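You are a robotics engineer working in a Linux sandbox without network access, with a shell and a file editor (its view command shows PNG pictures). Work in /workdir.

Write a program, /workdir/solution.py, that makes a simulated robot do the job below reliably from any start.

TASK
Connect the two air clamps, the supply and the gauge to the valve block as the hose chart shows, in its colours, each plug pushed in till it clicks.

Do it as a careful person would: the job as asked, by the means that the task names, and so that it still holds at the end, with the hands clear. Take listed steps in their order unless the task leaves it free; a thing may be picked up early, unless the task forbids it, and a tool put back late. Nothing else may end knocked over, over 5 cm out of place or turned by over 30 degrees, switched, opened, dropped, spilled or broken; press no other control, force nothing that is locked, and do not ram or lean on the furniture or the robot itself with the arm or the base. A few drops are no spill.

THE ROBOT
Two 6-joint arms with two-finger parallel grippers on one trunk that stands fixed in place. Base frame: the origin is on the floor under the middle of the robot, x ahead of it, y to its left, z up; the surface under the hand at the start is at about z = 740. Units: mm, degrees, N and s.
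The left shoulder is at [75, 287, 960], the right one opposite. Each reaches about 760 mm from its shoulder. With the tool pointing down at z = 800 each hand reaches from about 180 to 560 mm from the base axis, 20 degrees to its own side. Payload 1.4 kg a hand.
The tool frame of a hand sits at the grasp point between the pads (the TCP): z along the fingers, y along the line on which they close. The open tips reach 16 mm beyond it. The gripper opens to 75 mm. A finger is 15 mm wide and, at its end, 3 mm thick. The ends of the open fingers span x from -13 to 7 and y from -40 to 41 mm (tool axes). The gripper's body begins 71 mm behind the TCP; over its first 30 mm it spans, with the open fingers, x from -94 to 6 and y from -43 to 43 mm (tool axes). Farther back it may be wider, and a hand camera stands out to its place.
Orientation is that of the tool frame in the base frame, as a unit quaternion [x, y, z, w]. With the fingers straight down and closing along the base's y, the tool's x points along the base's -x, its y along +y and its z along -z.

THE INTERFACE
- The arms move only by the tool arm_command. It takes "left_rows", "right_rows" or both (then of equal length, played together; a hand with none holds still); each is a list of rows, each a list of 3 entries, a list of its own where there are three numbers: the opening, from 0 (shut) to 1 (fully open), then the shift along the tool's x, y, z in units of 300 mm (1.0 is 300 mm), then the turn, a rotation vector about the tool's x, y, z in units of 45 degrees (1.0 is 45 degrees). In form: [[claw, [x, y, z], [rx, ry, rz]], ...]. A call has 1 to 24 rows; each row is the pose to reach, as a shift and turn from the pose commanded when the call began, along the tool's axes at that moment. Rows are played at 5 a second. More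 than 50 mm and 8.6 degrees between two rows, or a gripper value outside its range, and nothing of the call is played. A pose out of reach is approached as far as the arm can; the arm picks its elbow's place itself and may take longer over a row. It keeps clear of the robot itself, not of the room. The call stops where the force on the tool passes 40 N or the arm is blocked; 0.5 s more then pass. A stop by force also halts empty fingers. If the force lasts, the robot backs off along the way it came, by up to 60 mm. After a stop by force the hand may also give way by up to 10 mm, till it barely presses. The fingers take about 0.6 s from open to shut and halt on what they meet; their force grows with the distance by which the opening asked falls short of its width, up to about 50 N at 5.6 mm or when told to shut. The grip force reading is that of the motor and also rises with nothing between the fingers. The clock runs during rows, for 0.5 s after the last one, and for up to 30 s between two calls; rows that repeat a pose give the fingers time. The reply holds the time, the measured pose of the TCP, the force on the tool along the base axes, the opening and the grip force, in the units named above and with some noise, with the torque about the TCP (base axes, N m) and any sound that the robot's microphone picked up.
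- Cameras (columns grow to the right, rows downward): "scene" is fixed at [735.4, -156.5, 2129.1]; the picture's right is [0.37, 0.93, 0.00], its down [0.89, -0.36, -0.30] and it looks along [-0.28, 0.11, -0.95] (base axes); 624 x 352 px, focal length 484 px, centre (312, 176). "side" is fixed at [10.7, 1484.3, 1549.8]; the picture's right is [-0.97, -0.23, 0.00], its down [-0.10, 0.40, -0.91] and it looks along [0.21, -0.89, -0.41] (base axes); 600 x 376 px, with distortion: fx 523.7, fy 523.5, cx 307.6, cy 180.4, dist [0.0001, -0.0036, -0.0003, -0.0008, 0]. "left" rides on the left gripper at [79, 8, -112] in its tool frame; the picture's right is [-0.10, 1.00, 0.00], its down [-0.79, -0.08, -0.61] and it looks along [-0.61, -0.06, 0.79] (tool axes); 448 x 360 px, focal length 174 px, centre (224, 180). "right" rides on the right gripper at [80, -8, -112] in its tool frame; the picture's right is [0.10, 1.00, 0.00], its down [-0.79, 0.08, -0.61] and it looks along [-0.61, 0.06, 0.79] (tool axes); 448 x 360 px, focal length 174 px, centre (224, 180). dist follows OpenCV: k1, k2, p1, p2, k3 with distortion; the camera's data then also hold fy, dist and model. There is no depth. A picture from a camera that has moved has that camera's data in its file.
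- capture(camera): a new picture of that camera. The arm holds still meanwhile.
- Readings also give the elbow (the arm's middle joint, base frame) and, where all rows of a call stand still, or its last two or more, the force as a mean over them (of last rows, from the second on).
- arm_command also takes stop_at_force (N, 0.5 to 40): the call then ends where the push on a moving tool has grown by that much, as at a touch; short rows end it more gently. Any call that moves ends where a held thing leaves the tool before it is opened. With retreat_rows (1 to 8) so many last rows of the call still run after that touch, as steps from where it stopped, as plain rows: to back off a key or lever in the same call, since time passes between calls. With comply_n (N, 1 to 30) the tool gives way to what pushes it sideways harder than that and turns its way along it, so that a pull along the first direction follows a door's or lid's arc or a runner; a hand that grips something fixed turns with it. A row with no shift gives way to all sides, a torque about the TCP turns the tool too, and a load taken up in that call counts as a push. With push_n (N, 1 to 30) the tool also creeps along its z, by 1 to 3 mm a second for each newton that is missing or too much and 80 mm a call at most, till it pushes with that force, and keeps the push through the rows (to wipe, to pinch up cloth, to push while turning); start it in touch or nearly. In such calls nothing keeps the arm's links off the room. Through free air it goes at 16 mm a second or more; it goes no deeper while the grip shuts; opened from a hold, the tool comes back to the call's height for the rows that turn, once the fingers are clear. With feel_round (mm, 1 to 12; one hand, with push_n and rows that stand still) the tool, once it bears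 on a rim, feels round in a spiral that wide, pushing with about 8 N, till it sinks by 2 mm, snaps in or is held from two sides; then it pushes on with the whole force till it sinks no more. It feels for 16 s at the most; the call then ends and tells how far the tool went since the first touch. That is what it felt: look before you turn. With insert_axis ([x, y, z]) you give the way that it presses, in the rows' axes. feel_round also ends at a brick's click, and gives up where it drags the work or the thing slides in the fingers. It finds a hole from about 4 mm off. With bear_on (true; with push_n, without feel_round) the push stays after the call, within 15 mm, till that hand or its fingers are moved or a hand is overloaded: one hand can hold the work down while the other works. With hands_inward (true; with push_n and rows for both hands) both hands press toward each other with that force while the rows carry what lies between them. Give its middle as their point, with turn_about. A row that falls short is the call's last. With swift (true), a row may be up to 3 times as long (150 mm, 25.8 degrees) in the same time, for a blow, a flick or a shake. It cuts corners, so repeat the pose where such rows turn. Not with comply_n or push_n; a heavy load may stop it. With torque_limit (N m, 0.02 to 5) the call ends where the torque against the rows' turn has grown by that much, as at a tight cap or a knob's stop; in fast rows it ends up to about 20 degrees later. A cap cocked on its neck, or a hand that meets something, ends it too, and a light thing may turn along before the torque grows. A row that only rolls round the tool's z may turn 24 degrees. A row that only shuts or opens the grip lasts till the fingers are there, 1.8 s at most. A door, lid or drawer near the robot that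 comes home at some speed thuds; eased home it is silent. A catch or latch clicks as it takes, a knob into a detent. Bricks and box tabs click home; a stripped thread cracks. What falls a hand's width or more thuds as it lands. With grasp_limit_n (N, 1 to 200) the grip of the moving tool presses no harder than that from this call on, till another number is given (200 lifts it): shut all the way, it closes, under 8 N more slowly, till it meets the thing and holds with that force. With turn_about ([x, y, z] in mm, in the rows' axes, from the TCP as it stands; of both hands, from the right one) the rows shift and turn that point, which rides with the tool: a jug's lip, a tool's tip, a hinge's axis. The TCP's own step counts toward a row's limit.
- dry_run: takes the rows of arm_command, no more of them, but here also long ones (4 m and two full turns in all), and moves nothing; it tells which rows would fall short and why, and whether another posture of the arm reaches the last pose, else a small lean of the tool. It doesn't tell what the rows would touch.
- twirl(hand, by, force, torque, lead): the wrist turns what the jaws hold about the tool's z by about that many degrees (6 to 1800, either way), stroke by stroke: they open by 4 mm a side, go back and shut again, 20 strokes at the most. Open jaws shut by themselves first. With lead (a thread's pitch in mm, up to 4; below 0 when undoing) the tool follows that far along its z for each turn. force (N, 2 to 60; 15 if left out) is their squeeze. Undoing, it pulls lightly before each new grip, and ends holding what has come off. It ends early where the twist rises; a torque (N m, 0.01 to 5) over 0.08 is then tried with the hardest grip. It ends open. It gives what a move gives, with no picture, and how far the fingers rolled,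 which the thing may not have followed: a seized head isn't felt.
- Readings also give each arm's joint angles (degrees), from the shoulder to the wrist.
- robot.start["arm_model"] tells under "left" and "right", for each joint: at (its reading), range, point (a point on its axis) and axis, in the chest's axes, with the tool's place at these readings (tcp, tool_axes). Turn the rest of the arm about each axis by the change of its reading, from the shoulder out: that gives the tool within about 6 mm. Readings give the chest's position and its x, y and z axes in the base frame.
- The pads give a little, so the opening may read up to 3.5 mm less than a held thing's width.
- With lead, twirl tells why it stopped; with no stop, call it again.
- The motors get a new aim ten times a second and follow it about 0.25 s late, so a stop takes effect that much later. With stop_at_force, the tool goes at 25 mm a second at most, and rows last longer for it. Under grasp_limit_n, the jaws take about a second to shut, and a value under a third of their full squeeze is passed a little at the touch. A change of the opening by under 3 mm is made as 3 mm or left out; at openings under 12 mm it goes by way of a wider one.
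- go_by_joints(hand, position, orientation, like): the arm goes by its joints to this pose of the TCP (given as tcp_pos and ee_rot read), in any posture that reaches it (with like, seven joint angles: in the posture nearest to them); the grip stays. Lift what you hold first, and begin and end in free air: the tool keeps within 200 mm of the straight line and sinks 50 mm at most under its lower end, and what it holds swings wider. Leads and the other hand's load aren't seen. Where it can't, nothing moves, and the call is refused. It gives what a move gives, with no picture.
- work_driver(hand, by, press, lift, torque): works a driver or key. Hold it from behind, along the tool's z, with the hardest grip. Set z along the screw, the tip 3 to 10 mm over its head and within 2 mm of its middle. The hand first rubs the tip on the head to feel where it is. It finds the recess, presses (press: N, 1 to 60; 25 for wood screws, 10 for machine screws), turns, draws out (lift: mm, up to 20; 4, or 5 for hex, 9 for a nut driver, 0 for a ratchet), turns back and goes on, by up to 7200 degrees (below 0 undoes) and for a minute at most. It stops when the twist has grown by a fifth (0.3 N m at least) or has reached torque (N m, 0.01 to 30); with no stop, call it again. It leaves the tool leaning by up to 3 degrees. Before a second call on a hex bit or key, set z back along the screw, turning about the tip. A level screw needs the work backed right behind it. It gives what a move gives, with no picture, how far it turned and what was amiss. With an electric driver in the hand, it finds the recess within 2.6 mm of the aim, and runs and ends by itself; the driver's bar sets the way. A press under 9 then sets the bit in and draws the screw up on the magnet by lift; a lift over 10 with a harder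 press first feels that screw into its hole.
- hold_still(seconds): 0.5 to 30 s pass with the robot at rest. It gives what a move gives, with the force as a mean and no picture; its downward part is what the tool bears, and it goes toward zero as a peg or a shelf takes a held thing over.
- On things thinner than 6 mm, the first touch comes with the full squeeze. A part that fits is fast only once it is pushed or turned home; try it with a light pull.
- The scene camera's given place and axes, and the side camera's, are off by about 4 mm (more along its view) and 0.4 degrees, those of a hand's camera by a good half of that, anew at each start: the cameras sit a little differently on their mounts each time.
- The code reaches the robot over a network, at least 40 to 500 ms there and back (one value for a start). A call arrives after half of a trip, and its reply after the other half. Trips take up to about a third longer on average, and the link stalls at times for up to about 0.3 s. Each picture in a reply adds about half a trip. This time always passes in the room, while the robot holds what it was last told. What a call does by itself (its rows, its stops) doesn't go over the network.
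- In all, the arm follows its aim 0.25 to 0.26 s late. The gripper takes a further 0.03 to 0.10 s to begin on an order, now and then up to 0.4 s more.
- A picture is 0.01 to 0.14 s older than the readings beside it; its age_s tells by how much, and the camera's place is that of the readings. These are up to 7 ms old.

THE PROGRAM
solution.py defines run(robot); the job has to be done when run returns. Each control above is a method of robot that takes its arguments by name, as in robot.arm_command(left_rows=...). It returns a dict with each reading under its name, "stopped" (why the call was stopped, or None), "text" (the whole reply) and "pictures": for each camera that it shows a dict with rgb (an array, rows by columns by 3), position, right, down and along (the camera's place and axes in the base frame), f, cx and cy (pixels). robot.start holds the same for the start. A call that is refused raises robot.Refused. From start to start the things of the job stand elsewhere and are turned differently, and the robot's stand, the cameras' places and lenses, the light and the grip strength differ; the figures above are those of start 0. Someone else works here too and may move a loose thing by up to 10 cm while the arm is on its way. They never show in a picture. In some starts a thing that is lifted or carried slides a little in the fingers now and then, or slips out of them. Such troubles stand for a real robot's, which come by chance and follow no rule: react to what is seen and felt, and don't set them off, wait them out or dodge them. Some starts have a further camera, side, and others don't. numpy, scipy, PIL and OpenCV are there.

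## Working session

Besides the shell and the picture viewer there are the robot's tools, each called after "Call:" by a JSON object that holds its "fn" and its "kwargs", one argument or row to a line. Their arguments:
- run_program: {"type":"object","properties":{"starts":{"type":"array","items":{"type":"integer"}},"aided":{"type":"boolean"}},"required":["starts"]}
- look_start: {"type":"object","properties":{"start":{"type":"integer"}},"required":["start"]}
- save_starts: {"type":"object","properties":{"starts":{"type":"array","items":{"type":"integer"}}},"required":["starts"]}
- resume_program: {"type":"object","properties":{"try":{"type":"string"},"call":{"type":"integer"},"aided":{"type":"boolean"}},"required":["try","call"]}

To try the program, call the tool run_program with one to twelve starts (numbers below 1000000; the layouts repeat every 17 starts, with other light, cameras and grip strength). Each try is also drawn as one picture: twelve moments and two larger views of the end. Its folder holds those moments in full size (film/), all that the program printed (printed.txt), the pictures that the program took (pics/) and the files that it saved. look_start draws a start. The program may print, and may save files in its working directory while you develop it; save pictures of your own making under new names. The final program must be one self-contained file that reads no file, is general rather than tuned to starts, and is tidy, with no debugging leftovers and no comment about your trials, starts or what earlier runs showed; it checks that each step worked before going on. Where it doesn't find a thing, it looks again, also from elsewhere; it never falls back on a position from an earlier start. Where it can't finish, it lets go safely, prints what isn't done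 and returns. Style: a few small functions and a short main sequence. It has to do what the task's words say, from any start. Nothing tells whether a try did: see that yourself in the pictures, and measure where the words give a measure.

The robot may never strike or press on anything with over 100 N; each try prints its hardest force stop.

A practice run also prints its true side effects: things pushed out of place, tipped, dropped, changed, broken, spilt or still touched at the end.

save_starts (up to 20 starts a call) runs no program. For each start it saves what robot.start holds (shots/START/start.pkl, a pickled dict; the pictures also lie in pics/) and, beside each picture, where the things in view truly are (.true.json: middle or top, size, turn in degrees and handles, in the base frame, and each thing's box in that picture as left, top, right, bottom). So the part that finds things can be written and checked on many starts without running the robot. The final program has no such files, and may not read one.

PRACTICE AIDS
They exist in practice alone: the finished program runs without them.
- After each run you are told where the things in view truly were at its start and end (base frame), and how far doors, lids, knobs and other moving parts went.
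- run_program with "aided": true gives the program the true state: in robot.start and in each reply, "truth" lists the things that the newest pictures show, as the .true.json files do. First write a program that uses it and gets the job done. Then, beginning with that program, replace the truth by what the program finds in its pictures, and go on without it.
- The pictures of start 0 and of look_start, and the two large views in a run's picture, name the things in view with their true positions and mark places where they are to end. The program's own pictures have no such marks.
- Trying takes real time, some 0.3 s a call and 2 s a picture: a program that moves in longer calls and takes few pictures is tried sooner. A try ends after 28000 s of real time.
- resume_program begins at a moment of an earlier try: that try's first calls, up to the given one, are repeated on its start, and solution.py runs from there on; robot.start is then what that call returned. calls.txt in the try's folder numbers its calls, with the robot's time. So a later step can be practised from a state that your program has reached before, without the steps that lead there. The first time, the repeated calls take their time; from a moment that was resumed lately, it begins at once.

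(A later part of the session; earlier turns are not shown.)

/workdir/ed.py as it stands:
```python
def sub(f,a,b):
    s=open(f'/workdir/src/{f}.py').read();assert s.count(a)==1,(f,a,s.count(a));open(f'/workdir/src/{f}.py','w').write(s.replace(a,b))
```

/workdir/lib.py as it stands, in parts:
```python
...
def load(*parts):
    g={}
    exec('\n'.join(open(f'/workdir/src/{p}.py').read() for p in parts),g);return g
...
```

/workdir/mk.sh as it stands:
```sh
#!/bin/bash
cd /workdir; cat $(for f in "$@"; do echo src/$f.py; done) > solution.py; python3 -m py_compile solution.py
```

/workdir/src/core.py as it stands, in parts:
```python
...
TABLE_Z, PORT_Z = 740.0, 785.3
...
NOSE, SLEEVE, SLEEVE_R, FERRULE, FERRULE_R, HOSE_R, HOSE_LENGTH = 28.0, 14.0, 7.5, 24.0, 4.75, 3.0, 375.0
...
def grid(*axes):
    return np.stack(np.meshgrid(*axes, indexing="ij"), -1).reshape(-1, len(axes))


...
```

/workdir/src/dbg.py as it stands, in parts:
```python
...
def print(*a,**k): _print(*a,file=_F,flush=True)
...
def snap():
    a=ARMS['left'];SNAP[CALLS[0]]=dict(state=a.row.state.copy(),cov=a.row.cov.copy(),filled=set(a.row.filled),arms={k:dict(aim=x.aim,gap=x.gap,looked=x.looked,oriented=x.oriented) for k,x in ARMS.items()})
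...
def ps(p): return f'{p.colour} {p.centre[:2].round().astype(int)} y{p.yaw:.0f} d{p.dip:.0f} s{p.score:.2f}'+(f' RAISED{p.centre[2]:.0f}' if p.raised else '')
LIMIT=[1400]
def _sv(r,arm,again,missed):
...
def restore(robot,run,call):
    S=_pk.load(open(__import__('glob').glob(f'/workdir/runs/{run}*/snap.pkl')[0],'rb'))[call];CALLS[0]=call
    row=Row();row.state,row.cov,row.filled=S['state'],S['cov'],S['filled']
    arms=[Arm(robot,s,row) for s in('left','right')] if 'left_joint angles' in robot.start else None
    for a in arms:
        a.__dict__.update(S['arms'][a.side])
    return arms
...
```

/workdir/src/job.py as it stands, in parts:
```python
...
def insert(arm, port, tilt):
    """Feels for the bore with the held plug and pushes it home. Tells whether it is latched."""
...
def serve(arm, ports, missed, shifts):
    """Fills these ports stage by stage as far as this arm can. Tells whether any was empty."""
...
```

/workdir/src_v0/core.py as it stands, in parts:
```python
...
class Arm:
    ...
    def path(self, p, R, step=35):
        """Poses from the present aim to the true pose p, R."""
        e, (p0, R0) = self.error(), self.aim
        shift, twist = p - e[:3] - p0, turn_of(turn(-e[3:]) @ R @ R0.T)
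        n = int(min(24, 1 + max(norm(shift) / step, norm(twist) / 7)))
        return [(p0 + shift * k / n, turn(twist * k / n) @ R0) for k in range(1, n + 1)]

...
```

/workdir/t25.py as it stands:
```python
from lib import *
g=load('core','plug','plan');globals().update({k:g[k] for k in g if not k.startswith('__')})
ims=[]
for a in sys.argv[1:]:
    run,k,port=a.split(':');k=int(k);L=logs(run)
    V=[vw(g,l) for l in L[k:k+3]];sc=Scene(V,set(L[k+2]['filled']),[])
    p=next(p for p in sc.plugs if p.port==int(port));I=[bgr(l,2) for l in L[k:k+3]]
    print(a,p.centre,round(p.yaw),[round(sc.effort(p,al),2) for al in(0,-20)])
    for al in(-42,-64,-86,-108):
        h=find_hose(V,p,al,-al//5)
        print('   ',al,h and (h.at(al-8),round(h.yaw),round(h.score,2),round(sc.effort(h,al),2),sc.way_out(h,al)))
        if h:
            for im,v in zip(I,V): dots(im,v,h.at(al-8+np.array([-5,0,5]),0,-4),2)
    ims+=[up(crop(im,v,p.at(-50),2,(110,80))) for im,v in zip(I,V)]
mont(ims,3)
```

View /workdir/v.png

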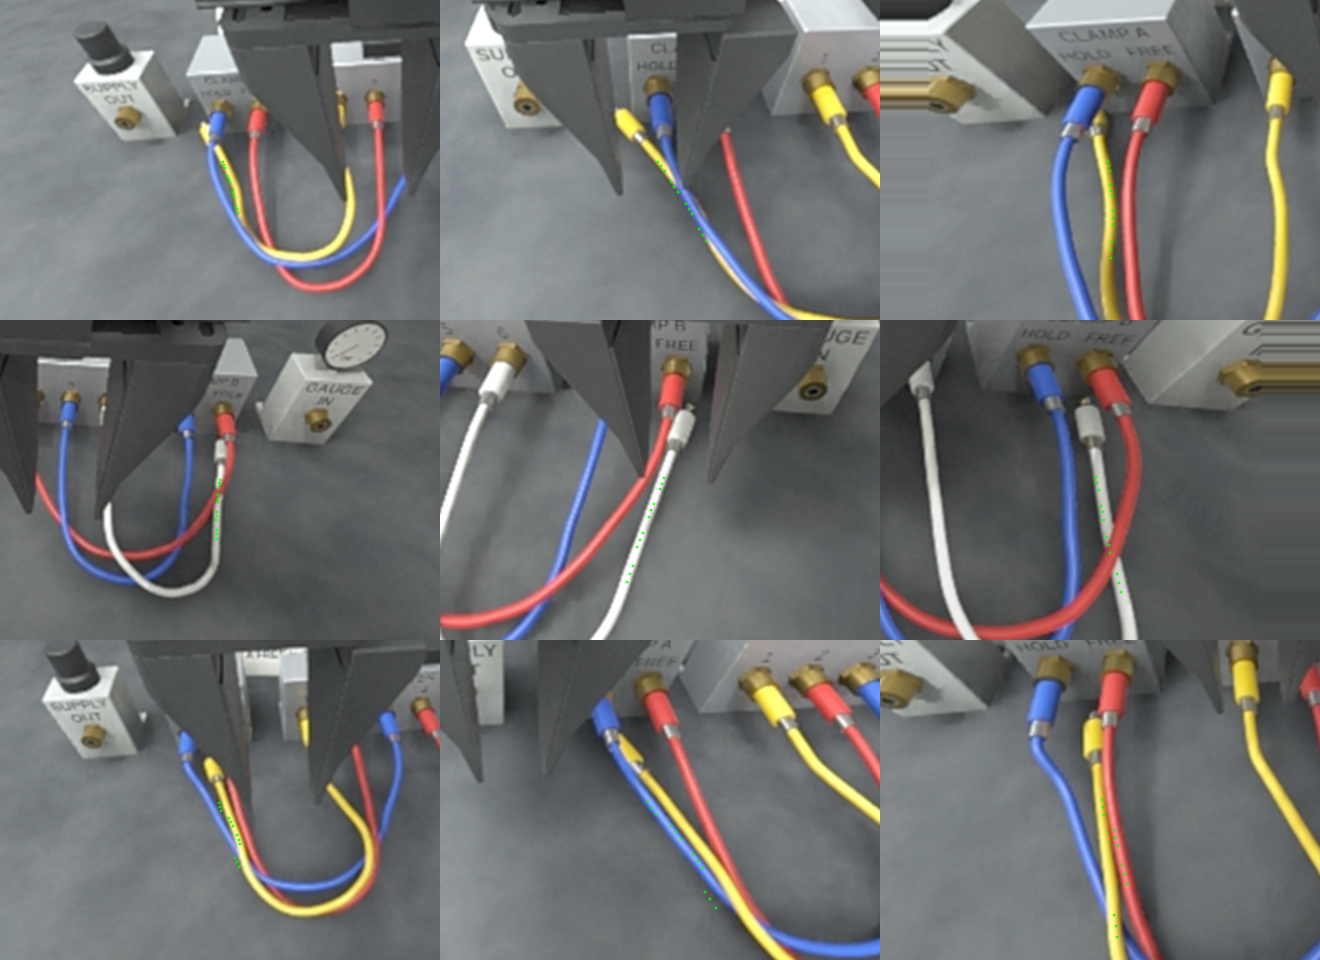

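```bash
cd /workdir && cat > /tmp/e3.py <<'EOF'
import sys; sys.path.insert(0,'/workdir')
from ed import sub
sub('plug','''    asides, twists = grid(np.arange(-reach, reach + 1), np.linspace(-2, 2, 17) * reach).T
''','''    asides, twists, rises = grid(np.arange(-reach, reach + 1), np.linspace(-2, 2, 17) * reach, np.arange(0, 28, 4)).T
''')
sub('plug','''    pieces[..., 2] = max(plug.centre[2] + along / 8, TABLE_Z + HOSE_R)
''','''    pieces[..., 2] = max(plug.centre[2] + along / 8, TABLE_Z + HOSE_R) + rises[:, None]
''')
sub('plug',"0.03 * (twists / reach) ** 2)","0.03 * (twists / reach) ** 2 - rises / 300)")
EOF
python3 /tmp/e3.py && python3 t25.py 056_start34:72:0 056_start34:230:0 | sed 's/np.float..//g'; python3 -c "
import pickle
S=pickle.load(open('runs/056_start34/snap.pkl','rb'));print([k for k in S if 340<k<430 or 1100<k<1160])"
cat > src/r1.py <<'EOF'

def main(robot):
    arms=restore(robot,'056_start34',398);LIMIT[0]=robot.start['clock']+330
    serve(arms[0],set(range(6)),[],np.zeros(12))
EOF
./mk.sh core plug plan job dbg r1
```

```text
056_start34:72:0 [  9.3 267.9 747.1] 29 [(5.1), (5.05)]
    -42 (array([-33.7, 243. , 747.1]), 29, (0.88), (5.25), array([-65,  21,   0]))
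    -64 (array([-52.9, 232.5, 747.1]), 29, (0.71), (2.0), array([-65,  21,   0]))
    -86 (array([-72. , 221.9, 747.1]), 25, (0.68), (1.0), array([-70,  21,   0]))
    -108 (array([-92.1, 213.1, 747.1]), 18, (0.65), (1.0), array([-75,  24,   0]))
056_start34:230:0 [-24.  223.1 749.4] 17 [(5.02), (3.9)]
    -42 (array([-70.6, 206.4, 749.4]), 17, (0.95), (1.0), array([-35,  33,   0]))
    -64 (array([-91.6, 200.9, 749.4]), 17, (0.94), (1.33), array([-35,  33,   0]))
    -86 (array([-112.1,  193.5,  749.4]), 17, (0.96), (1.43), array([-35,  33,   0]))
    -108 (array([-133.1,  188. ,  749.4]), 12, (0.94), (1.36), array([-40,  45,   0]))
[344, 345, 353, 355, 366, 378, 379, 390, 392, 398, 407, 414, 416, 428, 1107, 1113, 1115, 1124, 1130, 1132, 1141, 1147, 1149, 1158]
```

Call:
{"fn": "resume_program", "kwargs": {
  "try": "056_start34",
  "call": 398
}}

```text
start 34: the program ran to its end; ended at 769 s after 67 calls; force stops 0; side effects: none; picture: runs/057_start34/film.png
truly, at the start (base frame, mm): yellow clamp hose middle [273.0, 256.0, 746.0]; yellow hose plug middle [349.0, 355.0, 747.0], turned -57.0 degrees; yellow hose plug middle [382.0, 288.0, 748.0], turned -49.0 degrees; blue clamp hose middle [298.0, 161.0, 746.0]; blue hose plug middle [411.0, 202.0, 747.0], turned -94.0 degrees; blue hose plug middle [410.0, 111.0, 747.0], turned -92.0 degrees; red clamp hose middle [260.0, 15.0, 744.0]; red hose plug middle [369.0, 70.0, 747.0], turned -86.0 degrees; red hose plug middle [376.0, -23.0, 747.0], turned -86.0 degrees; red clamp hose middle [337.0, -84.0, 744.0]; red hose plug middle [452.0, -49.0, 747.0], turned -97.0 degrees; red hose plug middle [447.0, -144.0, 747.0], turned -97.0 degrees; blue clamp hose middle [269.0, -164.0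, 746.0]; blue hose plug middle [339.0, -40.0, 755.0], turned -50.0 degrees; blue hose plug middle [399.0, -206.0, 747.0], turned -83.0 degrees; white clamp hose middle [314.0, -301.0, 744.0]
truly, at the end (base frame, mm): yellow clamp hose middle [378.0, 170.0, 769.0]; yellow hose plug middle [474.0, 294.0, 785.0], turned -88.0 degrees; yellow hose plug middle [474.0, 61.0, 785.0], turned -92.0 degrees; blue clamp hose middle [374.0, 81.0, 768.0]; blue hose plug middle [473.0, 191.0, 784.0], turned -89.0 degrees; blue hose plug middle [474.0, -27.0, 785.0], turned -92.0 degrees; red clamp hose middle [365.0, 81.0, 765.0]; red hose plug middle [474.0, 148.0, 785.0], turned -90.0 degrees; red hose plug middle [474.0, 16.0, 785.0], turned -91.0 degrees; red clamp hose middle [347.0, -213.0, 757.0]; red hose plug middle [415.0, -74.0, 748.0], turned -50.0 degrees; red hose plug middle [474.0, -292.0, 785.0], turned -90.0 degrees; blue clamp hose middle [274.0, -239.0, 745.0]; blue hose plug middle [342.0, -148.0, 748.0], turned -59.0 degrees; blue hose plug middle [389.0, -199.0, 748.0], turned -51.0 degrees; white clamp hose middle [279.0, -349.0, 744.0]
FILLED 7
```

```bash
cd /workdir && python3 sm.py 057_start34 x | cut -c1-220
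```

```text
[404] L p0 t668 
[410] L p3 t676 S yellow [9 268] y29 s0.56 to [-80 292] 36 a(-70,21) pick-86+ <laid yellow [-80 292] y36 s0.56> 
[437] L p7 t720 C yellow [-65 297] y41 s0.93 -> 0 OK
[465] L p12 t768 
FILLED [0, 1, 2, 3, 4, 5, 10] cpu 13 wall 21:30:59
```

```bash
cd /workdir && timeout 560 python3 t21.py $(ls runs | grep -E "^05[46]_start") && python3 - <<'EOF'
import pickle,numpy as np
o=pickle.load(open('lod.pkl','rb'))
print(len(o),'empty',sum(not r[3] for r in o))
for r in o:
    if not r[3] and r[7]>0.5 and r[8]>0.6: print(r[:7],round(r[7],2),round(r[8],2),r[9].round(1))
print('filled+bore seen')
for r in o:
    if r[3] and r[4]: print(r[:7],round(r[7],2),round(r[8],2),r[9].round(1))
EOF
```

```text
4975 empty 2645
('054_start24', 78, 6, False, False, np.True_, 2) 1.0 0.95 [-4.5  0.2 -0.3]
('054_start24', 85, 6, False, False, np.True_, 2) 1.0 0.95 [-4.9 -1.5  1.4]
('054_start24', 91, 6, False, False, np.True_, 1) 1.0 0.96 [-3.6  0.6  0.2]
('054_start24', 95, 6, False, False, np.True_, 2) 1.0 0.95 [-5.5 -1.4  0.6]
('054_start24', 101, 6, False, False, np.True_, 1) 0.99 0.93 [-2.6  1.3  1. ]
('054_start24', 105, 6, False, False, np.True_, 2) 1.0 0.97 [-5.8 -1.4  0.9]
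('054_start24', 109, 6, False, False, np.True_, 2) 1.0 0.95 [-5.  -0.2  0.1]
('054_start24', 113, 6, False, False, np.True_, 1) 1.0 0.96 [-3.8  0.5  0.3]
('054_start24', 117, 6, False, False, np.True_, 2) 1.0 0.94 [-5.1 -1.3  0.5]
('054_start24', 121, 6, False, False, np.True_, 2) 1.0 0.95 [-4.5 -0.5  0.4]
('054_start24', 129, 6, False, False, np.False_, 2) 0.99 0.96 [-6.1 -1.8 -0.3]
('054_start24', 137, 6, False, False, np.False_, 2) 1.0 0.96 [-4.9 -2.7  0.3]
('054_start24', 141, 6, False, False, np.False_, 2) 1.0 0.97 [-6.1 -1.8 -0.6]
('054_start24', 145, 6, False, False, np.False_, 1) 1.0 0.96 [-6.6 -1.7  0.7]
('056_start34', 21, 10, False, False, np.True_, 2) 1.0 0.96 [-5.1  1.  -0.3]
('056_start34', 48, 2, False, False, np.True_, 2) 0.97 0.95 [0.5 0.9 0.6]
('056_start37', 84, 2, False, False, np.True_, 1) 0.98 0.95 [0.6 0.5 1.1]
('056_start37', 103, 4, False, False, np.True_, 2) 1.0 0.97 [ 1.3 -0.1  0.1]
('056_start37', 117, 4, False, False, np.True_, 1) 1.0 0.98 [-2.7 -0.7  0.2]
('056_start40', 34, 5, False, False, np.True_, 2) 1.0 1.0 [-4.8 -0.2 -0.9]
('056_start40', 58, 3, False, False, np.True_, 1) 1.0 1.0 [-5.1  0.2 -0.8]
('056_start42', 17, 10, False, False, np.True_, 2) 1.0 0.99 [ 0.1 -0.3  1.5]
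('056_start42', 92, 8, False, False, np.True_, 1) 1.0 0.7 [-4.  -0.  -0.2]
('056_start42', 97, 8, False, False, np.True_, 3) 1.0 0.9 [-4.2 -1.4  0.5]
('056_start43', 36, 2, False, False, np.True_, 1) 1.0 0.93 [-5.2  0.6  0.3]
('056_start45', 63, 0, False, False, np.True_, 2) 0.94 0.97 [ 1.1 -0.4  0.2]
('056_start45', 67, 0, False, True, np.True_, 2) 0.99 0.95 [-5.5 -0.3 -0.3]
('056_start45', 70, 0, False, True, np.True_, 2) 0.95 0.96 [-1.1 -0.7 -0.6]
('056_start45', 74, 0, False, True, np.True_, 2) 0.85 1.0 [-5.1  3.6  4.8]
('056_start45', 78, 0, False, True, np.True_, 2) 0.95 0.93 [-5.7  1.2  4.1]
('056_start45', 81, 0, False, True, np.True_, 2) 1.0 0.95 [-1.8 -0.8 -0.1]
('056_start45', 85, 0, False, True, np.True_, 2) 0.78 0.95 [-4.7  3.9  6. ]
('056_start45', 109, 9, False, False, np.True_, 1) 0.9 0.98 [ 0.7 -0.9  2.1]
('056_start45', 140, 0, False, True, np.True_, 2) 0.92 0.93 [-4.9  2.1  3.9]
('056_start45', 143, 0, False, True, np.True_, 2) 1.0 0.96 [-2.2 -0.1  0.3]
('056_start45', 147, 0, False, True, np.True_, 2) 0.8 0.97 [-4.6  4.2  5. ]
('056_start45', 150, 0, False, True, np.True_, 2) 0.81 0.96 [-4.6  2.8  5.3]
('056_start45', 153, 0, False, True, np.True_, 2) 1.0 0.95 [-2.2  0.3  0.2]
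('056_start45', 157, 0, False, True, np.True_, 2) 0.87 0.96 [-5.1  3.6  4.1]
('056_start45', 161, 0, False, True, np.True_, 2) 0.91 0.94 [-5.4  1.8  4.4]
('056_start45', 164, 0, False, True, np.True_, 2) 1.0 0.96 [-2.2 -0.   0.4]
('056_start45', 168, 0, False, True, np.True_, 2) 1.0 0.99 [-5.1  1.5 -0.3]
('056_start45', 172, 0, False, True, np.True_, 2) 0.95 0.96 [-5.   2.1  3.3]
('056_start45', 175, 0, False, True, np.True_, 2) 1.0 0.96 [-2.5 -0.1  0.6]
('056_start45', 178, 0, False, True, np.True_, 2) 0.82 0.98 [-4.4  4.1  4.5]
('056_start45', 181, 0, False, True, np.True_, 2) 0.9 0.95 [-5.   2.1  4.1]
('056_start45', 184, 0, False, True, np.True_, 2) 1.0 0.96 [-2.1  0.3  0.4]
('056_start45', 190, 0, False, True, np.True_, 2) 0.89 0.95 [-5.1  2.3  4. ]
('056_start45', 193, 0, False, True, np.True_, 2) 0.99 0.96 [-2.3  0.6  0.6]
('056_start45', 197, 0, False, True, np.True_, 2) 0.98 0.98 [-5.2  3.   2. ]
('056_start45', 200, 0, False, True, np.True_, 2) 0.93 0.96 [-5.   2.2  3.6]
('056_start45', 203, 0, False, True, np.True_, 2) 0.99 0.97 [-2.5  0.5  0.5]
('056_start45', 207, 0, False, True, np.True_, 2) 0.88 0.97 [-4.7  4.   3.2]
('056_start45', 211, 0, False, True, np.True_, 2) 0.88 0.94 [-4.6  2.9  4.4]
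('056_start45', 214, 0, False, False, np.True_, 2) 0.98 0.96 [-2.6  0.8  0.7]
('056_start47', 17, 10, False, False, np.True_, 2) 0.99 0.98 [-6.1  1.3  0.2]
('056_start49', 93, 9, False, False, np.True_, 1) 0.96 1.0 [2.  0.7 0. ]
('056_start50', 55, 3, False, False, np.True_, 1) 1.0 1.0 [-7.1  0.  -1.4]
('056_start50', 68, 0, False, False, np.True_, 2) 1.0 0.95 [-5.2 -1.1 -0.8]
('056_start50', 68, 3, False, False, np.True_, 1) 0.99 1.0 [-6.1  1.1 -1.7]
('056_start50', 72, 0, False, True, np.True_, 2) 0.92 0.95 [-7.5  3.6  0.8]
('056_start50', 78, 0, False, False, np.True_, 2) 0.99 0.95 [-6.5 -0.9 -1.4]
('056_start50', 78, 3, False, False, np.True_, 1) 0.98 1.0 [-6.   1.  -1.7]
('056_start50', 82, 3, False, False, np.True_, 3) 0.88 0.96 [-4.3  1.5 -2.6]
filled+bore seen
```

```bash
cd /workdir && sed -i 's/^LIMIT=\[1400\]/LIMIT=[1800]/' src/dbg.py && ./mk.sh core plug plan job dbg
```

```text
(no output)
```

Call:
{"fn": "run_program", "kwargs": {
  "starts": [51,52,53,54,55,56,57,58,59,60,61,62]
}}

```text
start 51: the program ran to its end; ended at 914 s after 577 calls; force stops 0; side effects: none; picture: runs/058_start51/film.png
truly, at the start (base frame, mm): yellow clamp hose middle [273.0, 256.0, 746.0]; yellow hose plug middle [349.0, 355.0, 747.0], turned -57.0 degrees; yellow hose plug middle [382.0, 288.0, 748.0], turned -49.0 degrees; blue clamp hose middle [298.0, 161.0, 746.0]; blue hose plug middle [411.0, 202.0, 747.0], turned -94.0 degrees; blue hose plug middle [410.0, 111.0, 747.0], turned -92.0 degrees; red clamp hose middle [260.0, 15.0, 744.0]; red hose plug middle [369.0, 70.0, 747.0], turned -86.0 degrees; red hose plug middle [376.0, -23.0, 747.0], turned -86.0 degrees; red clamp hose middle [337.0, -84.0, 744.0]; red hose plug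 middle [452.0, -49.0, 747.0], turned -97.0 degrees; red hose plug middle [447.0, -144.0, 747.0], turned -97.0 degrees; blue clamp hose middle [269.0, -164.0, 746.0]; blue hose plug middle [339.0, -40.0, 755.0], turned -50.0 degrees; blue hose plug middle [399.0, -206.0, 747.0], turned -83.0 degrees; white clamp hose middle [314.0, -301.0, 744.0]
truly, at the end (base frame, mm): yellow clamp hose middle [375.0, 176.0, 770.0]; yellow hose plug middle [474.0, 294.0, 785.0], turned -89.0 degrees; yellow hose plug middle [474.0, 61.0, 785.0], turned -92.0 degrees; blue clamp hose middle [372.0, 83.0, 771.0]; blue hose plug middle [474.0, 191.0, 785.0], turned -89.0 degrees; blue hose plug middle [474.0, -27.0, 785.0], turned -92.0 degrees; red clamp hose middle [364.0, 82.0, 766.0]; red hose plug middle [474.0, 148.0, 785.0], turned -89.0 degrees; red hose plug middle [474.0, 16.0, 785.0], turned -91.0 degrees; red clamp hose middle [373.0, -182.0, 769.0]; red hose plug middle [474.0, -72.0, 785.0], turned -90.0 degrees; red hose plug middle [474.0, -292.0, 785.0], turned -91.0 degrees; blue clamp hose middle [364.0, -183.0, 767.0]; blue hose plug middle [474.0, -116.0, 785.0], turned -90.0 degrees; blue hose plug middle [474.0, -248.0, 785.0], turned -90.0 degrees; white clamp hose middle [374.0, -277.0, 775.0]
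FILLED 12

start 52: the program ran to its end; ended at 827 s after 553 calls; force stops 0; side effects: none; picture: runs/058_start52/film.png
truly, at the start (base frame, mm): yellow clamp hose middle [247.0, 288.0, 744.0]; yellow hose plug middle [354.0, 349.0, 747.0], turned -83.0 degrees; yellow hose plug middle [365.0, 254.0, 747.0], turned -83.0 degrees; blue clamp hose middle [327.0, 181.0, 744.0]; blue hose plug middle [442.0, 223.0, 747.0], turned -93.0 degrees; blue hose plug middle [437.0, 127.0, 747.0], turned -93.0 degrees; red clamp hose middle [262.0, 101.0, 746.0]; red hose plug middle [369.0, 163.0, 748.0], turned -81.0 degrees; red hose plug middle [379.0, 66.0, 747.0], turned -84.0 degrees; red clamp hose middle [249.0, 36.0, 746.0]; red hose plug middle [352.0, 102.0, 747.0], turned -79.0 degrees; red hose plug middle [368.0, 9.0, 747.0], turned -81.0 degrees; blue clamp hose middle [313.0, -124.0, 746.0]; blue hose plug middle [429.0, -99.0, 747.0], turned -102.0 degrees; blue hose plug middle [421.0, -179.0, 747.0], turned -95.0 degrees; white clamp hose middle [305.0, -174.0, 744.0]
truly, at the end (base frame, mm): yellow clamp hose middle [375.0, 277.0, 774.0]; yellow hose plug middle [474.0, 395.0, 785.0], turned -90.0 degrees; yellow hose plug middle [474.0, 160.0, 785.0], turned -91.0 degrees; blue clamp hose middle [373.0, 181.0, 766.0]; blue hose plug middle [474.0, 291.0, 785.0], turned -88.0 degrees; blue hose plug middle [474.0, 72.0, 785.0], turned -91.0 degrees; red clamp hose middle [364.0, 183.0, 768.0]; red hose plug middle [474.0, 248.0, 785.0], turned -90.0 degrees; red hose plug middle [474.0, 116.0, 785.0], turned -90.0 degrees; red clamp hose middle [394.0, -90.0, 776.0]; red hose plug middle [474.0, 28.0, 785.0],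 turned -89.0 degrees; red hose plug middle [474.0, -192.0, 785.0], turned -91.0 degrees; blue clamp hose middle [364.0, -83.0, 768.0]; blue hose plug middle [474.0, -17.0, 785.0], turned -89.0 degrees; blue hose plug middle [473.0, -148.0, 785.0], turned -90.0 degrees; white clamp hose middle [375.0, -179.0, 777.0]
FILLED 12

start 53: the program ran to its end; ended at 885 s after 518 calls; force stops 0; side effects: none; picture: runs/058_start53/film.png
truly, at the start (base frame, mm): yellow clamp hose middle [321.0, 307.0, 746.0]; yellow hose plug middle [386.0, 410.0, 747.0], turned -55.0 degrees; yellow hose plug middle [439.0, 336.0, 747.0], turned -52.0 degrees; blue clamp hose middle [260.0, 247.0, 744.0]; blue hose plug middle [381.0, 251.0, 748.0], turned -112.0 degrees; blue hose plug middle [349.0, 160.0, 747.0], turned -112.0 degrees; red clamp hose middle [257.0, -43.0, 746.0]; red hose plug middle [360.0, 15.0, 747.0], turned -83.0 degrees; red hose plug middle [376.0, -66.0, 748.0], turned -80.0 degrees; red clamp hose middle [337.0, -81.0, 744.0]; red hose plug middle [449.0, -30.0, 747.0], turned -89.0 degrees; red hose plug middle [451.0, -126.0, 747.0], turned -89.0 degrees; blue clamp hose middle [275.0, -258.0, 744.0]; blue hose plug middle [348.0, -159.0, 747.0], turned -60.0 degrees; blue hose plug middle [397.0, -242.0, 747.0], turned -60.0 degrees; white clamp hose middle [317.0, -392.0, 744.0]
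truly, at the end (base frame, mm): yellow clamp hose middle [383.0, 218.0, 775.0]; yellow hose plug middle [474.0, 344.0, 785.0], turned -87.0 degrees; yellow hose plug middle [474.0, 111.0, 785.0], turned -93.0 degrees; blue clamp hose middle [381.0, 127.0, 765.0]; blue hose plug middle [474.0, 241.0, 785.0], turned -87.0 degrees; blue hose plug middle [474.0, 22.0, 785.0], turned -91.0 degrees; red clamp hose middle [369.0, 111.0, 765.0]; red hose plug middle [474.0, 197.0, 785.0], turned -89.0 degrees; red hose plug middle [474.0, 66.0, 785.0], turned -90.0 degrees; red clamp hose middle [373.0, -133.0, 767.0]; red hose plug middle [474.0, -23.0, 785.0], turned -88.0 degrees; red hose plug middle [474.0, -242.0, 785.0], turned -91.0 degrees; blue clamp hose middle [364.0, -131.0, 770.0]; blue hose plug middle [474.0, -66.0, 785.0], turned -90.0 degrees; blue hose plug middle [474.0, -198.0, 785.0], turned -91.0 degrees; white clamp hose middle [375.0, -227.0, 773.0]
FILLED 12

start 54: the program ran to its end; ended at 1176 s after 741 calls; force stops 1, the hardest at 40 N; side effects: none; picture: runs/058_start54/film.png
truly, at the start (base frame, mm): yellow clamp hose middle [270.0, 419.0, 744.0]; yellow hose plug middle [388.0, 452.0, 747.0], turned -97.0 degrees; yellow hose plug middle [376.0, 357.0, 747.0], turned -97.0 degrees; blue clamp hose middle [324.0, 279.0, 744.0]; blue hose plug middle [445.0, 298.0, 747.0], turned -104.0 degrees; blue hose plug middle [422.0, 205.0, 747.0], turned -104.0 degrees; red clamp hose middle [293.0, 104.0, 746.0]; red hose plug middle [396.0, 152.0, 747.0], turned -89.0 degrees; red hose plug middle [412.0, 95.0, 747.0], turned -74.0 degrees; red clamp hose middle [300.0, 84.0, 744.0]; red hose plug middle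 [427.0, 114.0, 747.0], turned -98.0 degrees; red hose plug middle [393.0, 7.0, 747.0], turned -103.0 degrees; blue clamp hose middle [243.0, -197.0, 745.0]; blue hose plug middle [315.0, -92.0, 747.0], turned -55.0 degrees; blue hose plug middle [362.0, -183.0, 748.0], turned -60.0 degrees; white clamp hose middle [248.0, -202.0, 746.0]
truly, at the end (base frame, mm): yellow clamp hose middle [375.0, 277.0, 772.0]; yellow hose plug middle [474.0, 395.0, 784.0], turned -89.0 degrees; yellow hose plug middle [474.0, 160.0, 785.0], turned -91.0 degrees; blue clamp hose middle [373.0, 181.0, 769.0]; blue hose plug middle [474.0, 291.0, 785.0], turned -89.0 degrees; blue hose plug middle [474.0, 72.0, 785.0], turned -91.0 degrees; red clamp hose middle [364.0, 182.0, 766.0]; red hose plug middle [474.0, 248.0, 785.0], turned -90.0 degrees; red hose plug middle [474.0, 116.0, 785.0], turned -89.0 degrees; red clamp hose middle [372.0, -83.0, 771.0]; red hose plug middle [474.0, 27.0, 785.0], turned -88.0 degrees; red hose plug middle [473.0, -192.0, 784.0], turned -92.0 degrees; blue clamp hose middle [363.0, -82.0, 770.0]; blue hose plug middle [474.0, -17.0, 785.0], turned -89.0 degrees; blue hose plug middle [474.0, -148.0, 785.0], turned -91.0 degrees; white clamp hose middle [376.0, -177.0, 767.0]
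FILLED 12

start 55: the program ran to its end; ended at 993 s after 504 calls; force stops 0; side effects: none; picture: runs/058_start55/film.png
truly, at the start (base frame, mm): yellow clamp hose middle [406.0, 337.0, 744.0]; yellow hose plug middle [526.0, 309.0, 747.0], turned -126.0 degrees; yellow hose plug middle [469.0, 232.0, 747.0], turned -126.0 degrees; blue clamp hose middle [321.0, 155.0, 744.0]; blue hose plug middle [442.0, 176.0, 747.0], turned -103.0 degrees; blue hose plug middle [419.0, 82.0, 747.0], turned -103.0 degrees; red clamp hose middle [322.0, -84.0, 744.0]; red hose plug middle [441.0, -66.0, 747.0], turned -106.0 degrees; red hose plug middle [419.0, -169.0, 747.0], turned -111.0 degrees; red clamp hose middle [376.0, -179.0, 746.0]; red hose plug middle [473.0, -107.0, 747.0], turned -78.0 degrees; red hose plug middle [501.0, -205.0, 747.0], turned -81.0 degrees; blue clamp hose middle [287.0, -275.0, 745.0]; blue hose plug middle [409.0, -240.0, 747.0], turned -94.0 degrees; blue hose plug middle [391.0, -330.0, 748.0], turned -94.0 degrees; white clamp hose middle [385.0, -355.0, 744.0]
truly, at the end (base frame, mm): yellow clamp hose middle [425.0, 127.0, 772.0]; yellow hose plug middle [524.0, 244.0, 785.0], turned -89.0 degrees; yellow hose plug middle [524.0, 10.0, 785.0], turned -91.0 degrees; blue clamp hose middle [423.0, 31.0, 767.0]; blue hose plug middle [524.0, 142.0, 785.0], turned -89.0 degrees; blue hose plug middle [524.0, -78.0, 785.0], turned -91.0 degrees; red clamp hose middle [415.0, 33.0, 764.0]; red hose plug middle [524.0, 98.0, 785.0], turned -90.0 degrees; red hose plug middle [524.0, -34.0, 785.0], turned -90.0 degrees; red clamp hose middle [423.0, -233.0, 768.0]; red hose plug middle [524.0, -123.0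, 785.0], turned -89.0 degrees; red hose plug middle [524.0, -342.0, 785.0], turned -92.0 degrees; blue clamp hose middle [414.0, -231.0, 766.0]; blue hose plug middle [524.0, -166.0, 785.0], turned -90.0 degrees; blue hose plug middle [524.0, -298.0, 785.0], turned -90.0 degrees; white clamp hose middle [425.0, -327.0, 772.0]
FILLED 12

start 56: the program ran to its end; ended at 1029 s after 588 calls; force stops 0; side effects: none; picture: runs/058_start56/film.png
truly, at the start (base frame, mm): yellow clamp hose middle [294.0, 291.0, 744.0]; yellow hose plug middle [372.0, 385.0, 747.0], turned -63.0 degrees; yellow hose plug middle [416.0, 300.0, 747.0], turned -63.0 degrees; blue clamp hose middle [297.0, 151.0, 746.0]; blue hose plug middle [422.0, 161.0, 747.0], turned -110.0 degrees; blue hose plug middle [376.0, 48.0, 748.0], turned -122.0 degrees; red clamp hose middle [317.0, 55.0, 744.0]; red hose plug middle [424.0, 113.0, 747.0], turned -87.0 degrees; red hose plug middle [435.0, 13.0, 747.0], turned -87.0 degrees; red clamp hose middle [315.0, -52.0, 744.0]; red hose plug middle [436.0, -26.0, 747.0], turned -100.0 degrees; red hose plug middle [415.0, -120.0, 747.0], turned -101.0 degrees; blue clamp hose middle [254.0, -197.0, 744.0]; blue hose plug middle [376.0, -183.0, 747.0], turned -106.0 degrees; blue hose plug middle [349.0, -275.0, 747.0], turned -106.0 degrees; white clamp hose middle [365.0, -443.0, 744.0]
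truly, at the end (base frame, mm): yellow clamp hose middle [374.0, 227.0, 774.0]; yellow hose plug middle [474.0, 345.0, 785.0], turned -89.0 degrees; yellow hose plug middle [474.0, 110.0, 785.0], turned -91.0 degrees; blue clamp hose middle [373.0, 132.0, 770.0]; blue hose plug middle [474.0, 242.0, 785.0], turned -89.0 degrees; blue hose plug middle [474.0, 22.0, 785.0], turned -91.0 degrees; red clamp hose middle [364.0, 132.0, 767.0]; red hose plug middle [474.0, 198.0, 785.0], turned -90.0 degrees; red hose plug middle [474.0, 66.0, 785.0], turned -90.0 degrees; red clamp hose middle [373.0, -134.0, 769.0]; red hose plug middle [474.0, -23.0, 785.0], turned -89.0 degrees; red hose plug middle [474.0, -242.0, 785.0], turned -91.0 degrees; blue clamp hose middle [364.0, -129.0, 767.0]; blue hose plug middle [474.0, -66.0, 785.0], turned -90.0 degrees; blue hose plug middle [474.0, -198.0, 785.0], turned -91.0 degrees; white clamp hose middle [374.0, -227.0, 775.0]
FILLED 12

start 57: the program ran to its end; ended at 1093 s after 634 calls; force stops 0; side effects: none; picture: runs/058_start57/film.png
truly, at the start (base frame, mm): yellow clamp hose middle [396.0, 488.0, 744.0]; yellow hose plug middle [510.0, 534.0, 747.0], turned -91.0 degrees; yellow hose plug middle [508.0, 438.0, 747.0], turned -91.0 degrees; blue clamp hose middle [375.0, 332.0, 744.0]; blue hose plug middle [491.0, 372.0, 747.0], turned -94.0 degrees; blue hose plug middle [484.0, 276.0, 747.0], turned -94.0 degrees; red clamp hose middle [360.0, 79.0, 744.0]; red hose plug middle [456.0, 153.0, 747.0], turned -78.0 degrees; red hose plug middle [485.0, 43.0, 747.0], turned -86.0 degrees; red clamp hose middle [352.0, 64.0, 746.0]; red hose plug middle [471.0, 63.0, 747.0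], turned -113.0 degrees; red hose plug middle [449.0, -1.0, 747.0], turned -100.0 degrees; blue clamp hose middle [366.0, -103.0, 746.0]; blue hose plug middle [474.0, -47.0, 747.0], turned -83.0 degrees; blue hose plug middle [480.0, -120.0, 748.0], turned -75.0 degrees; white clamp hose middle [356.0, -178.0, 746.0]
truly, at the end (base frame, mm): yellow clamp hose middle [425.0, 327.0, 773.0]; yellow hose plug middle [524.0, 445.0, 785.0], turned -89.0 degrees; yellow hose plug middle [524.0, 210.0, 785.0], turned -91.0 degrees; blue clamp hose middle [423.0, 230.0, 769.0]; blue hose plug middle [524.0, 341.0, 785.0], turned -88.0 degrees; blue hose plug middle [524.0, 122.0, 785.0], turned -90.0 degrees; red clamp hose middle [414.0, 232.0, 766.0]; red hose plug middle [524.0, 298.0, 785.0], turned -90.0 degrees; red hose plug middle [524.0, 166.0, 785.0], turned -90.0 degrees; red clamp hose middle [423.0, -33.0, 766.0]; red hose plug middle [524.0, 77.0, 785.0], turned -88.0 degrees; red hose plug middle [524.0, -142.0, 785.0], turned -91.0 degrees; blue clamp hose middle [424.0, -31.0, 764.0]; blue hose plug middle [524.0, 34.0, 785.0], turned -89.0 degrees; blue hose plug middle [524.0, -97.0, 785.0], turned -92.0 degrees; white clamp hose middle [427.0, -123.0, 774.0]
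FILLED 12

start 58: the program ran to its end; ended at 1317 s after 654 calls; force stops 0; side effects: none; picture: runs/058_start58/film.png
truly, at the start (base frame, mm): yellow clamp hose middle [384.0, 438.0, 744.0]; yellow hose plug middle [459.0, 535.0, 747.0], turned -61.0 degrees; yellow hose plug middle [506.0, 452.0, 747.0], turned -61.0 degrees; blue clamp hose middle [320.0, 217.0, 744.0]; blue hose plug middle [428.0, 275.0, 747.0], turned -85.0 degrees; blue hose plug middle [436.0, 179.0, 747.0], turned -85.0 degrees; red clamp hose middle [363.0, 161.0, 746.0]; red hose plug middle [464.0, 231.0, 747.0], turned -77.0 degrees; red hose plug middle [483.0, 139.0, 747.0], turned -78.0 degrees; red clamp hose middle [350.0, 8.0, 744.0]; red hose plug middle [452.0, 75.0, 747.0], turned -80.0 degrees; red hose plug middle [470.0, -20.0, 747.0], turned -80.0 degrees; blue clamp hose middle [326.0, -154.0, 744.0]; blue hose plug middle [397.0, -54.0, 747.0], turned -58.0 degrees; blue hose plug middle [447.0, -135.0, 747.0], turned -58.0 degrees; white clamp hose middle [380.0, -290.0, 744.0]
truly, at the end (base frame, mm): yellow clamp hose middle [425.0, 327.0, 774.0]; yellow hose plug middle [524.0, 445.0, 785.0], turned -90.0 degrees; yellow hose plug middle [524.0, 210.0, 785.0], turned -91.0 degrees; blue clamp hose middle [423.0, 232.0, 768.0]; blue hose plug middle [524.0, 341.0, 785.0], turned -88.0 degrees; blue hose plug middle [524.0, 122.0, 785.0], turned -91.0 degrees; red clamp hose middle [415.0, 233.0, 766.0]; red hose plug middle [524.0, 298.0, 785.0], turned -90.0 degrees; red hose plug middle [524.0, 166.0, 785.0], turned -90.0 degrees; red clamp hose middle [423.0, -33.0, 768.0]; red hose plug middle [524.0, 77.0, 785.0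], turned -88.0 degrees; red hose plug middle [524.0, -142.0, 785.0], turned -91.0 degrees; blue clamp hose middle [415.0, -31.0, 765.0]; blue hose plug middle [524.0, 34.0, 784.0], turned -90.0 degrees; blue hose plug middle [524.0, -98.0, 785.0], turned -90.0 degrees; white clamp hose middle [425.0, -128.0, 773.0]
FILLED 12

start 59: the program ran to its end; ended at 754 s after 453 calls; force stops 0; side effects: none; picture: runs/058_start59/film.png
truly, at the start (base frame, mm): yellow clamp hose middle [334.0, 288.0, 744.0]; yellow hose plug middle [456.0, 303.0, 747.0], turned -106.0 degrees; yellow hose plug middle [429.0, 210.0, 747.0], turned -106.0 degrees; blue clamp hose middle [342.0, 31.0, 744.0]; blue hose plug middle [460.0, 65.0, 747.0], turned -97.0 degrees; blue hose plug middle [448.0, -31.0, 747.0], turned -97.0 degrees; red clamp hose middle [320.0, -6.0, 746.0]; red hose plug middle [441.0, 18.0, 747.0], turned -101.0 degrees; red hose plug middle [421.0, -75.0, 747.0], turned -102.0 degrees; red clamp hose middle [287.0, -203.0, 744.0]; red hose plug middle [382.0, -125.0, 747.0], turned -74.0 degrees; red hose plug middle [409.0, -217.0, 747.0], turned -73.0 degrees; blue clamp hose middle [284.0, -320.0, 744.0]; blue hose plug middle [397.0, -271.0, 747.0], turned -89.0 degrees; blue hose plug middle [398.0, -367.0, 747.0], turned -89.0 degrees; white clamp hose middle [236.0, -456.0, 744.0]
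truly, at the end (base frame, mm): yellow clamp hose middle [375.0, 127.0, 774.0]; yellow hose plug middle [474.0, 245.0, 785.0], turned -89.0 degrees; yellow hose plug middle [474.0, 10.0, 785.0], turned -91.0 degrees; blue clamp hose middle [373.0, 32.0, 768.0]; blue hose plug middle [474.0, 141.0, 785.0], turned -88.0 degrees; blue hose plug middle [474.0, -78.0, 785.0], turned -91.0 degrees; red clamp hose middle [364.0, 33.0, 766.0]; red hose plug middle [474.0, 98.0, 785.0], turned -89.0 degrees; red hose plug middle [474.0, -34.0, 785.0], turned -91.0 degrees; red clamp hose middle [373.0, -232.0, 768.0]; red hose plug middle [474.0, -122.0, 785.0], turned -89.0 degrees; red hose plug middle [474.0, -342.0, 785.0], turned -91.0 degrees; blue clamp hose middle [365.0, -231.0, 765.0]; blue hose plug middle [474.0, -166.0, 785.0], turned -90.0 degrees; blue hose plug middle [474.0, -298.0, 785.0], turned -90.0 degrees; white clamp hose middle [374.0, -327.0, 772.0]
FILLED 12

start 60: the program ran to its end; ended at 1085 s after 724 calls; force stops 0; side effects: none; picture: runs/058_start60/film.png
truly, at the start (base frame, mm): yellow clamp hose middle [299.0, 291.0, 744.0]; yellow hose plug middle [422.0, 286.0, 747.0], turned -115.0 degrees; yellow hose plug middle [381.0, 199.0, 747.0], turned -115.0 degrees; blue clamp hose middle [281.0, 53.0, 744.0]; blue hose plug middle [367.0, 141.0, 747.0], turned -67.0 degrees; blue hose plug middle [404.0, 53.0, 747.0], turned -67.0 degrees; red clamp hose middle [361.0, -59.0, 744.0]; red hose plug middle [465.0, 7.0, 747.0], turned -81.0 degrees; red hose plug middle [481.0, -88.0, 747.0], turned -81.0 degrees; red clamp hose middle [327.0, -114.0, 749.0]; red hose plug middle [437.0, -53.0, 747.0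], turned -82.0 degrees; red hose plug middle [442.0, -150.0, 749.0], turned -83.0 degrees; blue clamp hose middle [363.0, -179.0, 744.0]; blue hose plug middle [485.0, -197.0, 747.0], turned -122.0 degrees; blue hose plug middle [434.0, -279.0, 747.0], turned -122.0 degrees; white clamp hose middle [389.0, -453.0, 744.0]
truly, at the end (base frame, mm): yellow clamp hose middle [425.0, 127.0, 772.0]; yellow hose plug middle [524.0, 245.0, 785.0], turned -89.0 degrees; yellow hose plug middle [524.0, 10.0, 785.0], turned -91.0 degrees; blue clamp hose middle [442.0, 34.0, 771.0]; blue hose plug middle [524.0, 141.0, 785.0], turned -89.0 degrees; blue hose plug middle [524.0, -78.0, 784.0], turned -92.0 degrees; red clamp hose middle [415.0, 32.0, 764.0]; red hose plug middle [524.0, 98.0, 785.0], turned -90.0 degrees; red hose plug middle [524.0, -34.0, 785.0], turned -90.0 degrees; red clamp hose middle [423.0, -232.0, 766.0]; red hose plug middle [524.0, -123.0, 785.0], turned -89.0 degrees; red hose plug middle [524.0, -341.0, 785.0], turned -92.0 degrees; blue clamp hose middle [414.0, -232.0, 768.0]; blue hose plug middle [524.0, -166.0, 785.0], turned -90.0 degrees; blue hose plug middle [524.0, -298.0, 785.0], turned -90.0 degrees; white clamp hose middle [425.0, -328.0, 773.0]
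FILLED 12

start 61: the program ran to its end; ended at 851 s after 510 calls; force stops 0; side effects: none; picture: runs/058_start61/film.png
truly, at the start (base frame, mm): yellow clamp hose middle [264.0, 327.0, 746.0]; yellow hose plug middle [375.0, 291.0, 748.0], turned -131.0 degrees; yellow hose plug middle [340.0, 236.0, 747.0], turned -118.0 degrees; blue clamp hose middle [327.0, 309.0, 744.0]; blue hose plug middle [446.0, 309.0, 747.0], turned -116.0 degrees; blue hose plug middle [410.0, 209.0, 747.0], turned -121.0 degrees; red clamp hose middle [336.0, -37.0, 746.0]; red hose plug middle [449.0, 12.0, 747.0], turned -89.0 degrees; red hose plug middle [449.0, -84.0, 747.0], turned -90.0 degrees; red clamp hose middle [328.0, -72.0, 744.0]; red hose plug middle [439.0, -22.0, 747.0], turned -88.0 degrees; red hose plug middle [443.0, -117.0, 747.0], turned -89.0 degrees; blue clamp hose middle [325.0, -223.0, 744.0]; blue hose plug middle [430.0, -159.0, 747.0], turned -82.0 degrees; blue hose plug middle [444.0, -254.0, 747.0], turned -82.0 degrees; white clamp hose middle [250.0, -330.0, 744.0]
truly, at the end (base frame, mm): yellow clamp hose middle [376.0, 227.0, 767.0]; yellow hose plug middle [474.0, 345.0, 785.0], turned -89.0 degrees; yellow hose plug middle [474.0, 110.0, 785.0], turned -91.0 degrees; blue clamp hose middle [372.0, 132.0, 769.0]; blue hose plug middle [474.0, 241.0, 785.0], turned -88.0 degrees; blue hose plug middle [474.0, 22.0, 785.0], turned -92.0 degrees; red clamp hose middle [363.0, 134.0, 771.0]; red hose plug middle [474.0, 198.0, 785.0], turned -90.0 degrees; red hose plug middle [474.0, 67.0, 785.0], turned -92.0 degrees; red clamp hose middle [373.0, -132.0, 768.0]; red hose plug middle [474.0, -23.0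, 785.0], turned -89.0 degrees; red hose plug middle [474.0, -242.0, 785.0], turned -92.0 degrees; blue clamp hose middle [365.0, -132.0, 765.0]; blue hose plug middle [474.0, -66.0, 785.0], turned -90.0 degrees; blue hose plug middle [474.0, -198.0, 785.0], turned -90.0 degrees; white clamp hose middle [375.0, -227.0, 772.0]
FILLED 12

start 62: the program ran to its end; ended at 891 s after 565 calls; force stops 0; side effects: none; picture: runs/058_start62/film.png
truly, at the start (base frame, mm): yellow clamp hose middle [398.0, 509.0, 744.0]; yellow hose plug middle [521.0, 513.0, 747.0], turned -111.0 degrees; yellow hose plug middle [487.0, 423.0, 747.0], turned -111.0 degrees; blue clamp hose middle [258.0, 247.0, 743.0]; blue hose plug middle [380.0, 256.0, 747.0], turned -109.0 degrees; blue hose plug middle [349.0, 165.0, 747.0], turned -109.0 degrees; red clamp hose middle [371.0, 77.0, 746.0]; red hose plug middle [496.0, 122.0, 747.0], turned -93.0 degrees; red hose plug middle [460.0, -24.0, 747.0], turned -117.0 degrees; red clamp hose middle [358.0, 90.0, 744.0]; red hose plug middle [448.0, 170.0, 747.0], turned -74.0 degrees; red hose plug middle [482.0, 83.0, 747.0], turned -70.0 degrees; blue clamp hose middle [309.0, -109.0, 744.0]; blue hose plug middle [422.0, -62.0, 747.0], turned -90.0 degrees; blue hose plug middle [422.0, -158.0, 747.0], turned -90.0 degrees; white clamp hose middle [364.0, -348.0, 744.0]
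truly, at the end (base frame, mm): yellow clamp hose middle [425.0, 327.0, 774.0]; yellow hose plug middle [524.0, 445.0, 785.0], turned -90.0 degrees; yellow hose plug middle [524.0, 210.0, 785.0], turned -90.0 degrees; blue clamp hose middle [423.0, 231.0, 769.0]; blue hose plug middle [524.0, 341.0, 785.0], turned -88.0 degrees; blue hose plug middle [524.0, 122.0, 785.0], turned -91.0 degrees; red clamp hose middle [423.0, -33.0, 769.0]; red hose plug middle [524.0, 77.0, 785.0], turned -88.0 degrees; red hose plug middle [524.0, -142.0, 785.0], turned -91.0 degrees; red clamp hose middle [414.0, 233.0, 767.0]; red hose plug middle [524.0, 298.0, 785.0], turned -90.0 degrees; red hose plug middle [524.0, 166.0, 785.0], turned -91.0 degrees; blue clamp hose middle [414.0, -32.0, 766.0]; blue hose plug middle [524.0, 34.0, 785.0], turned -90.0 degrees; blue hose plug middle [524.0, -98.0, 785.0], turned -90.0 degrees; white clamp hose middle [425.0, -127.0, 774.0]
FILLED 12
```

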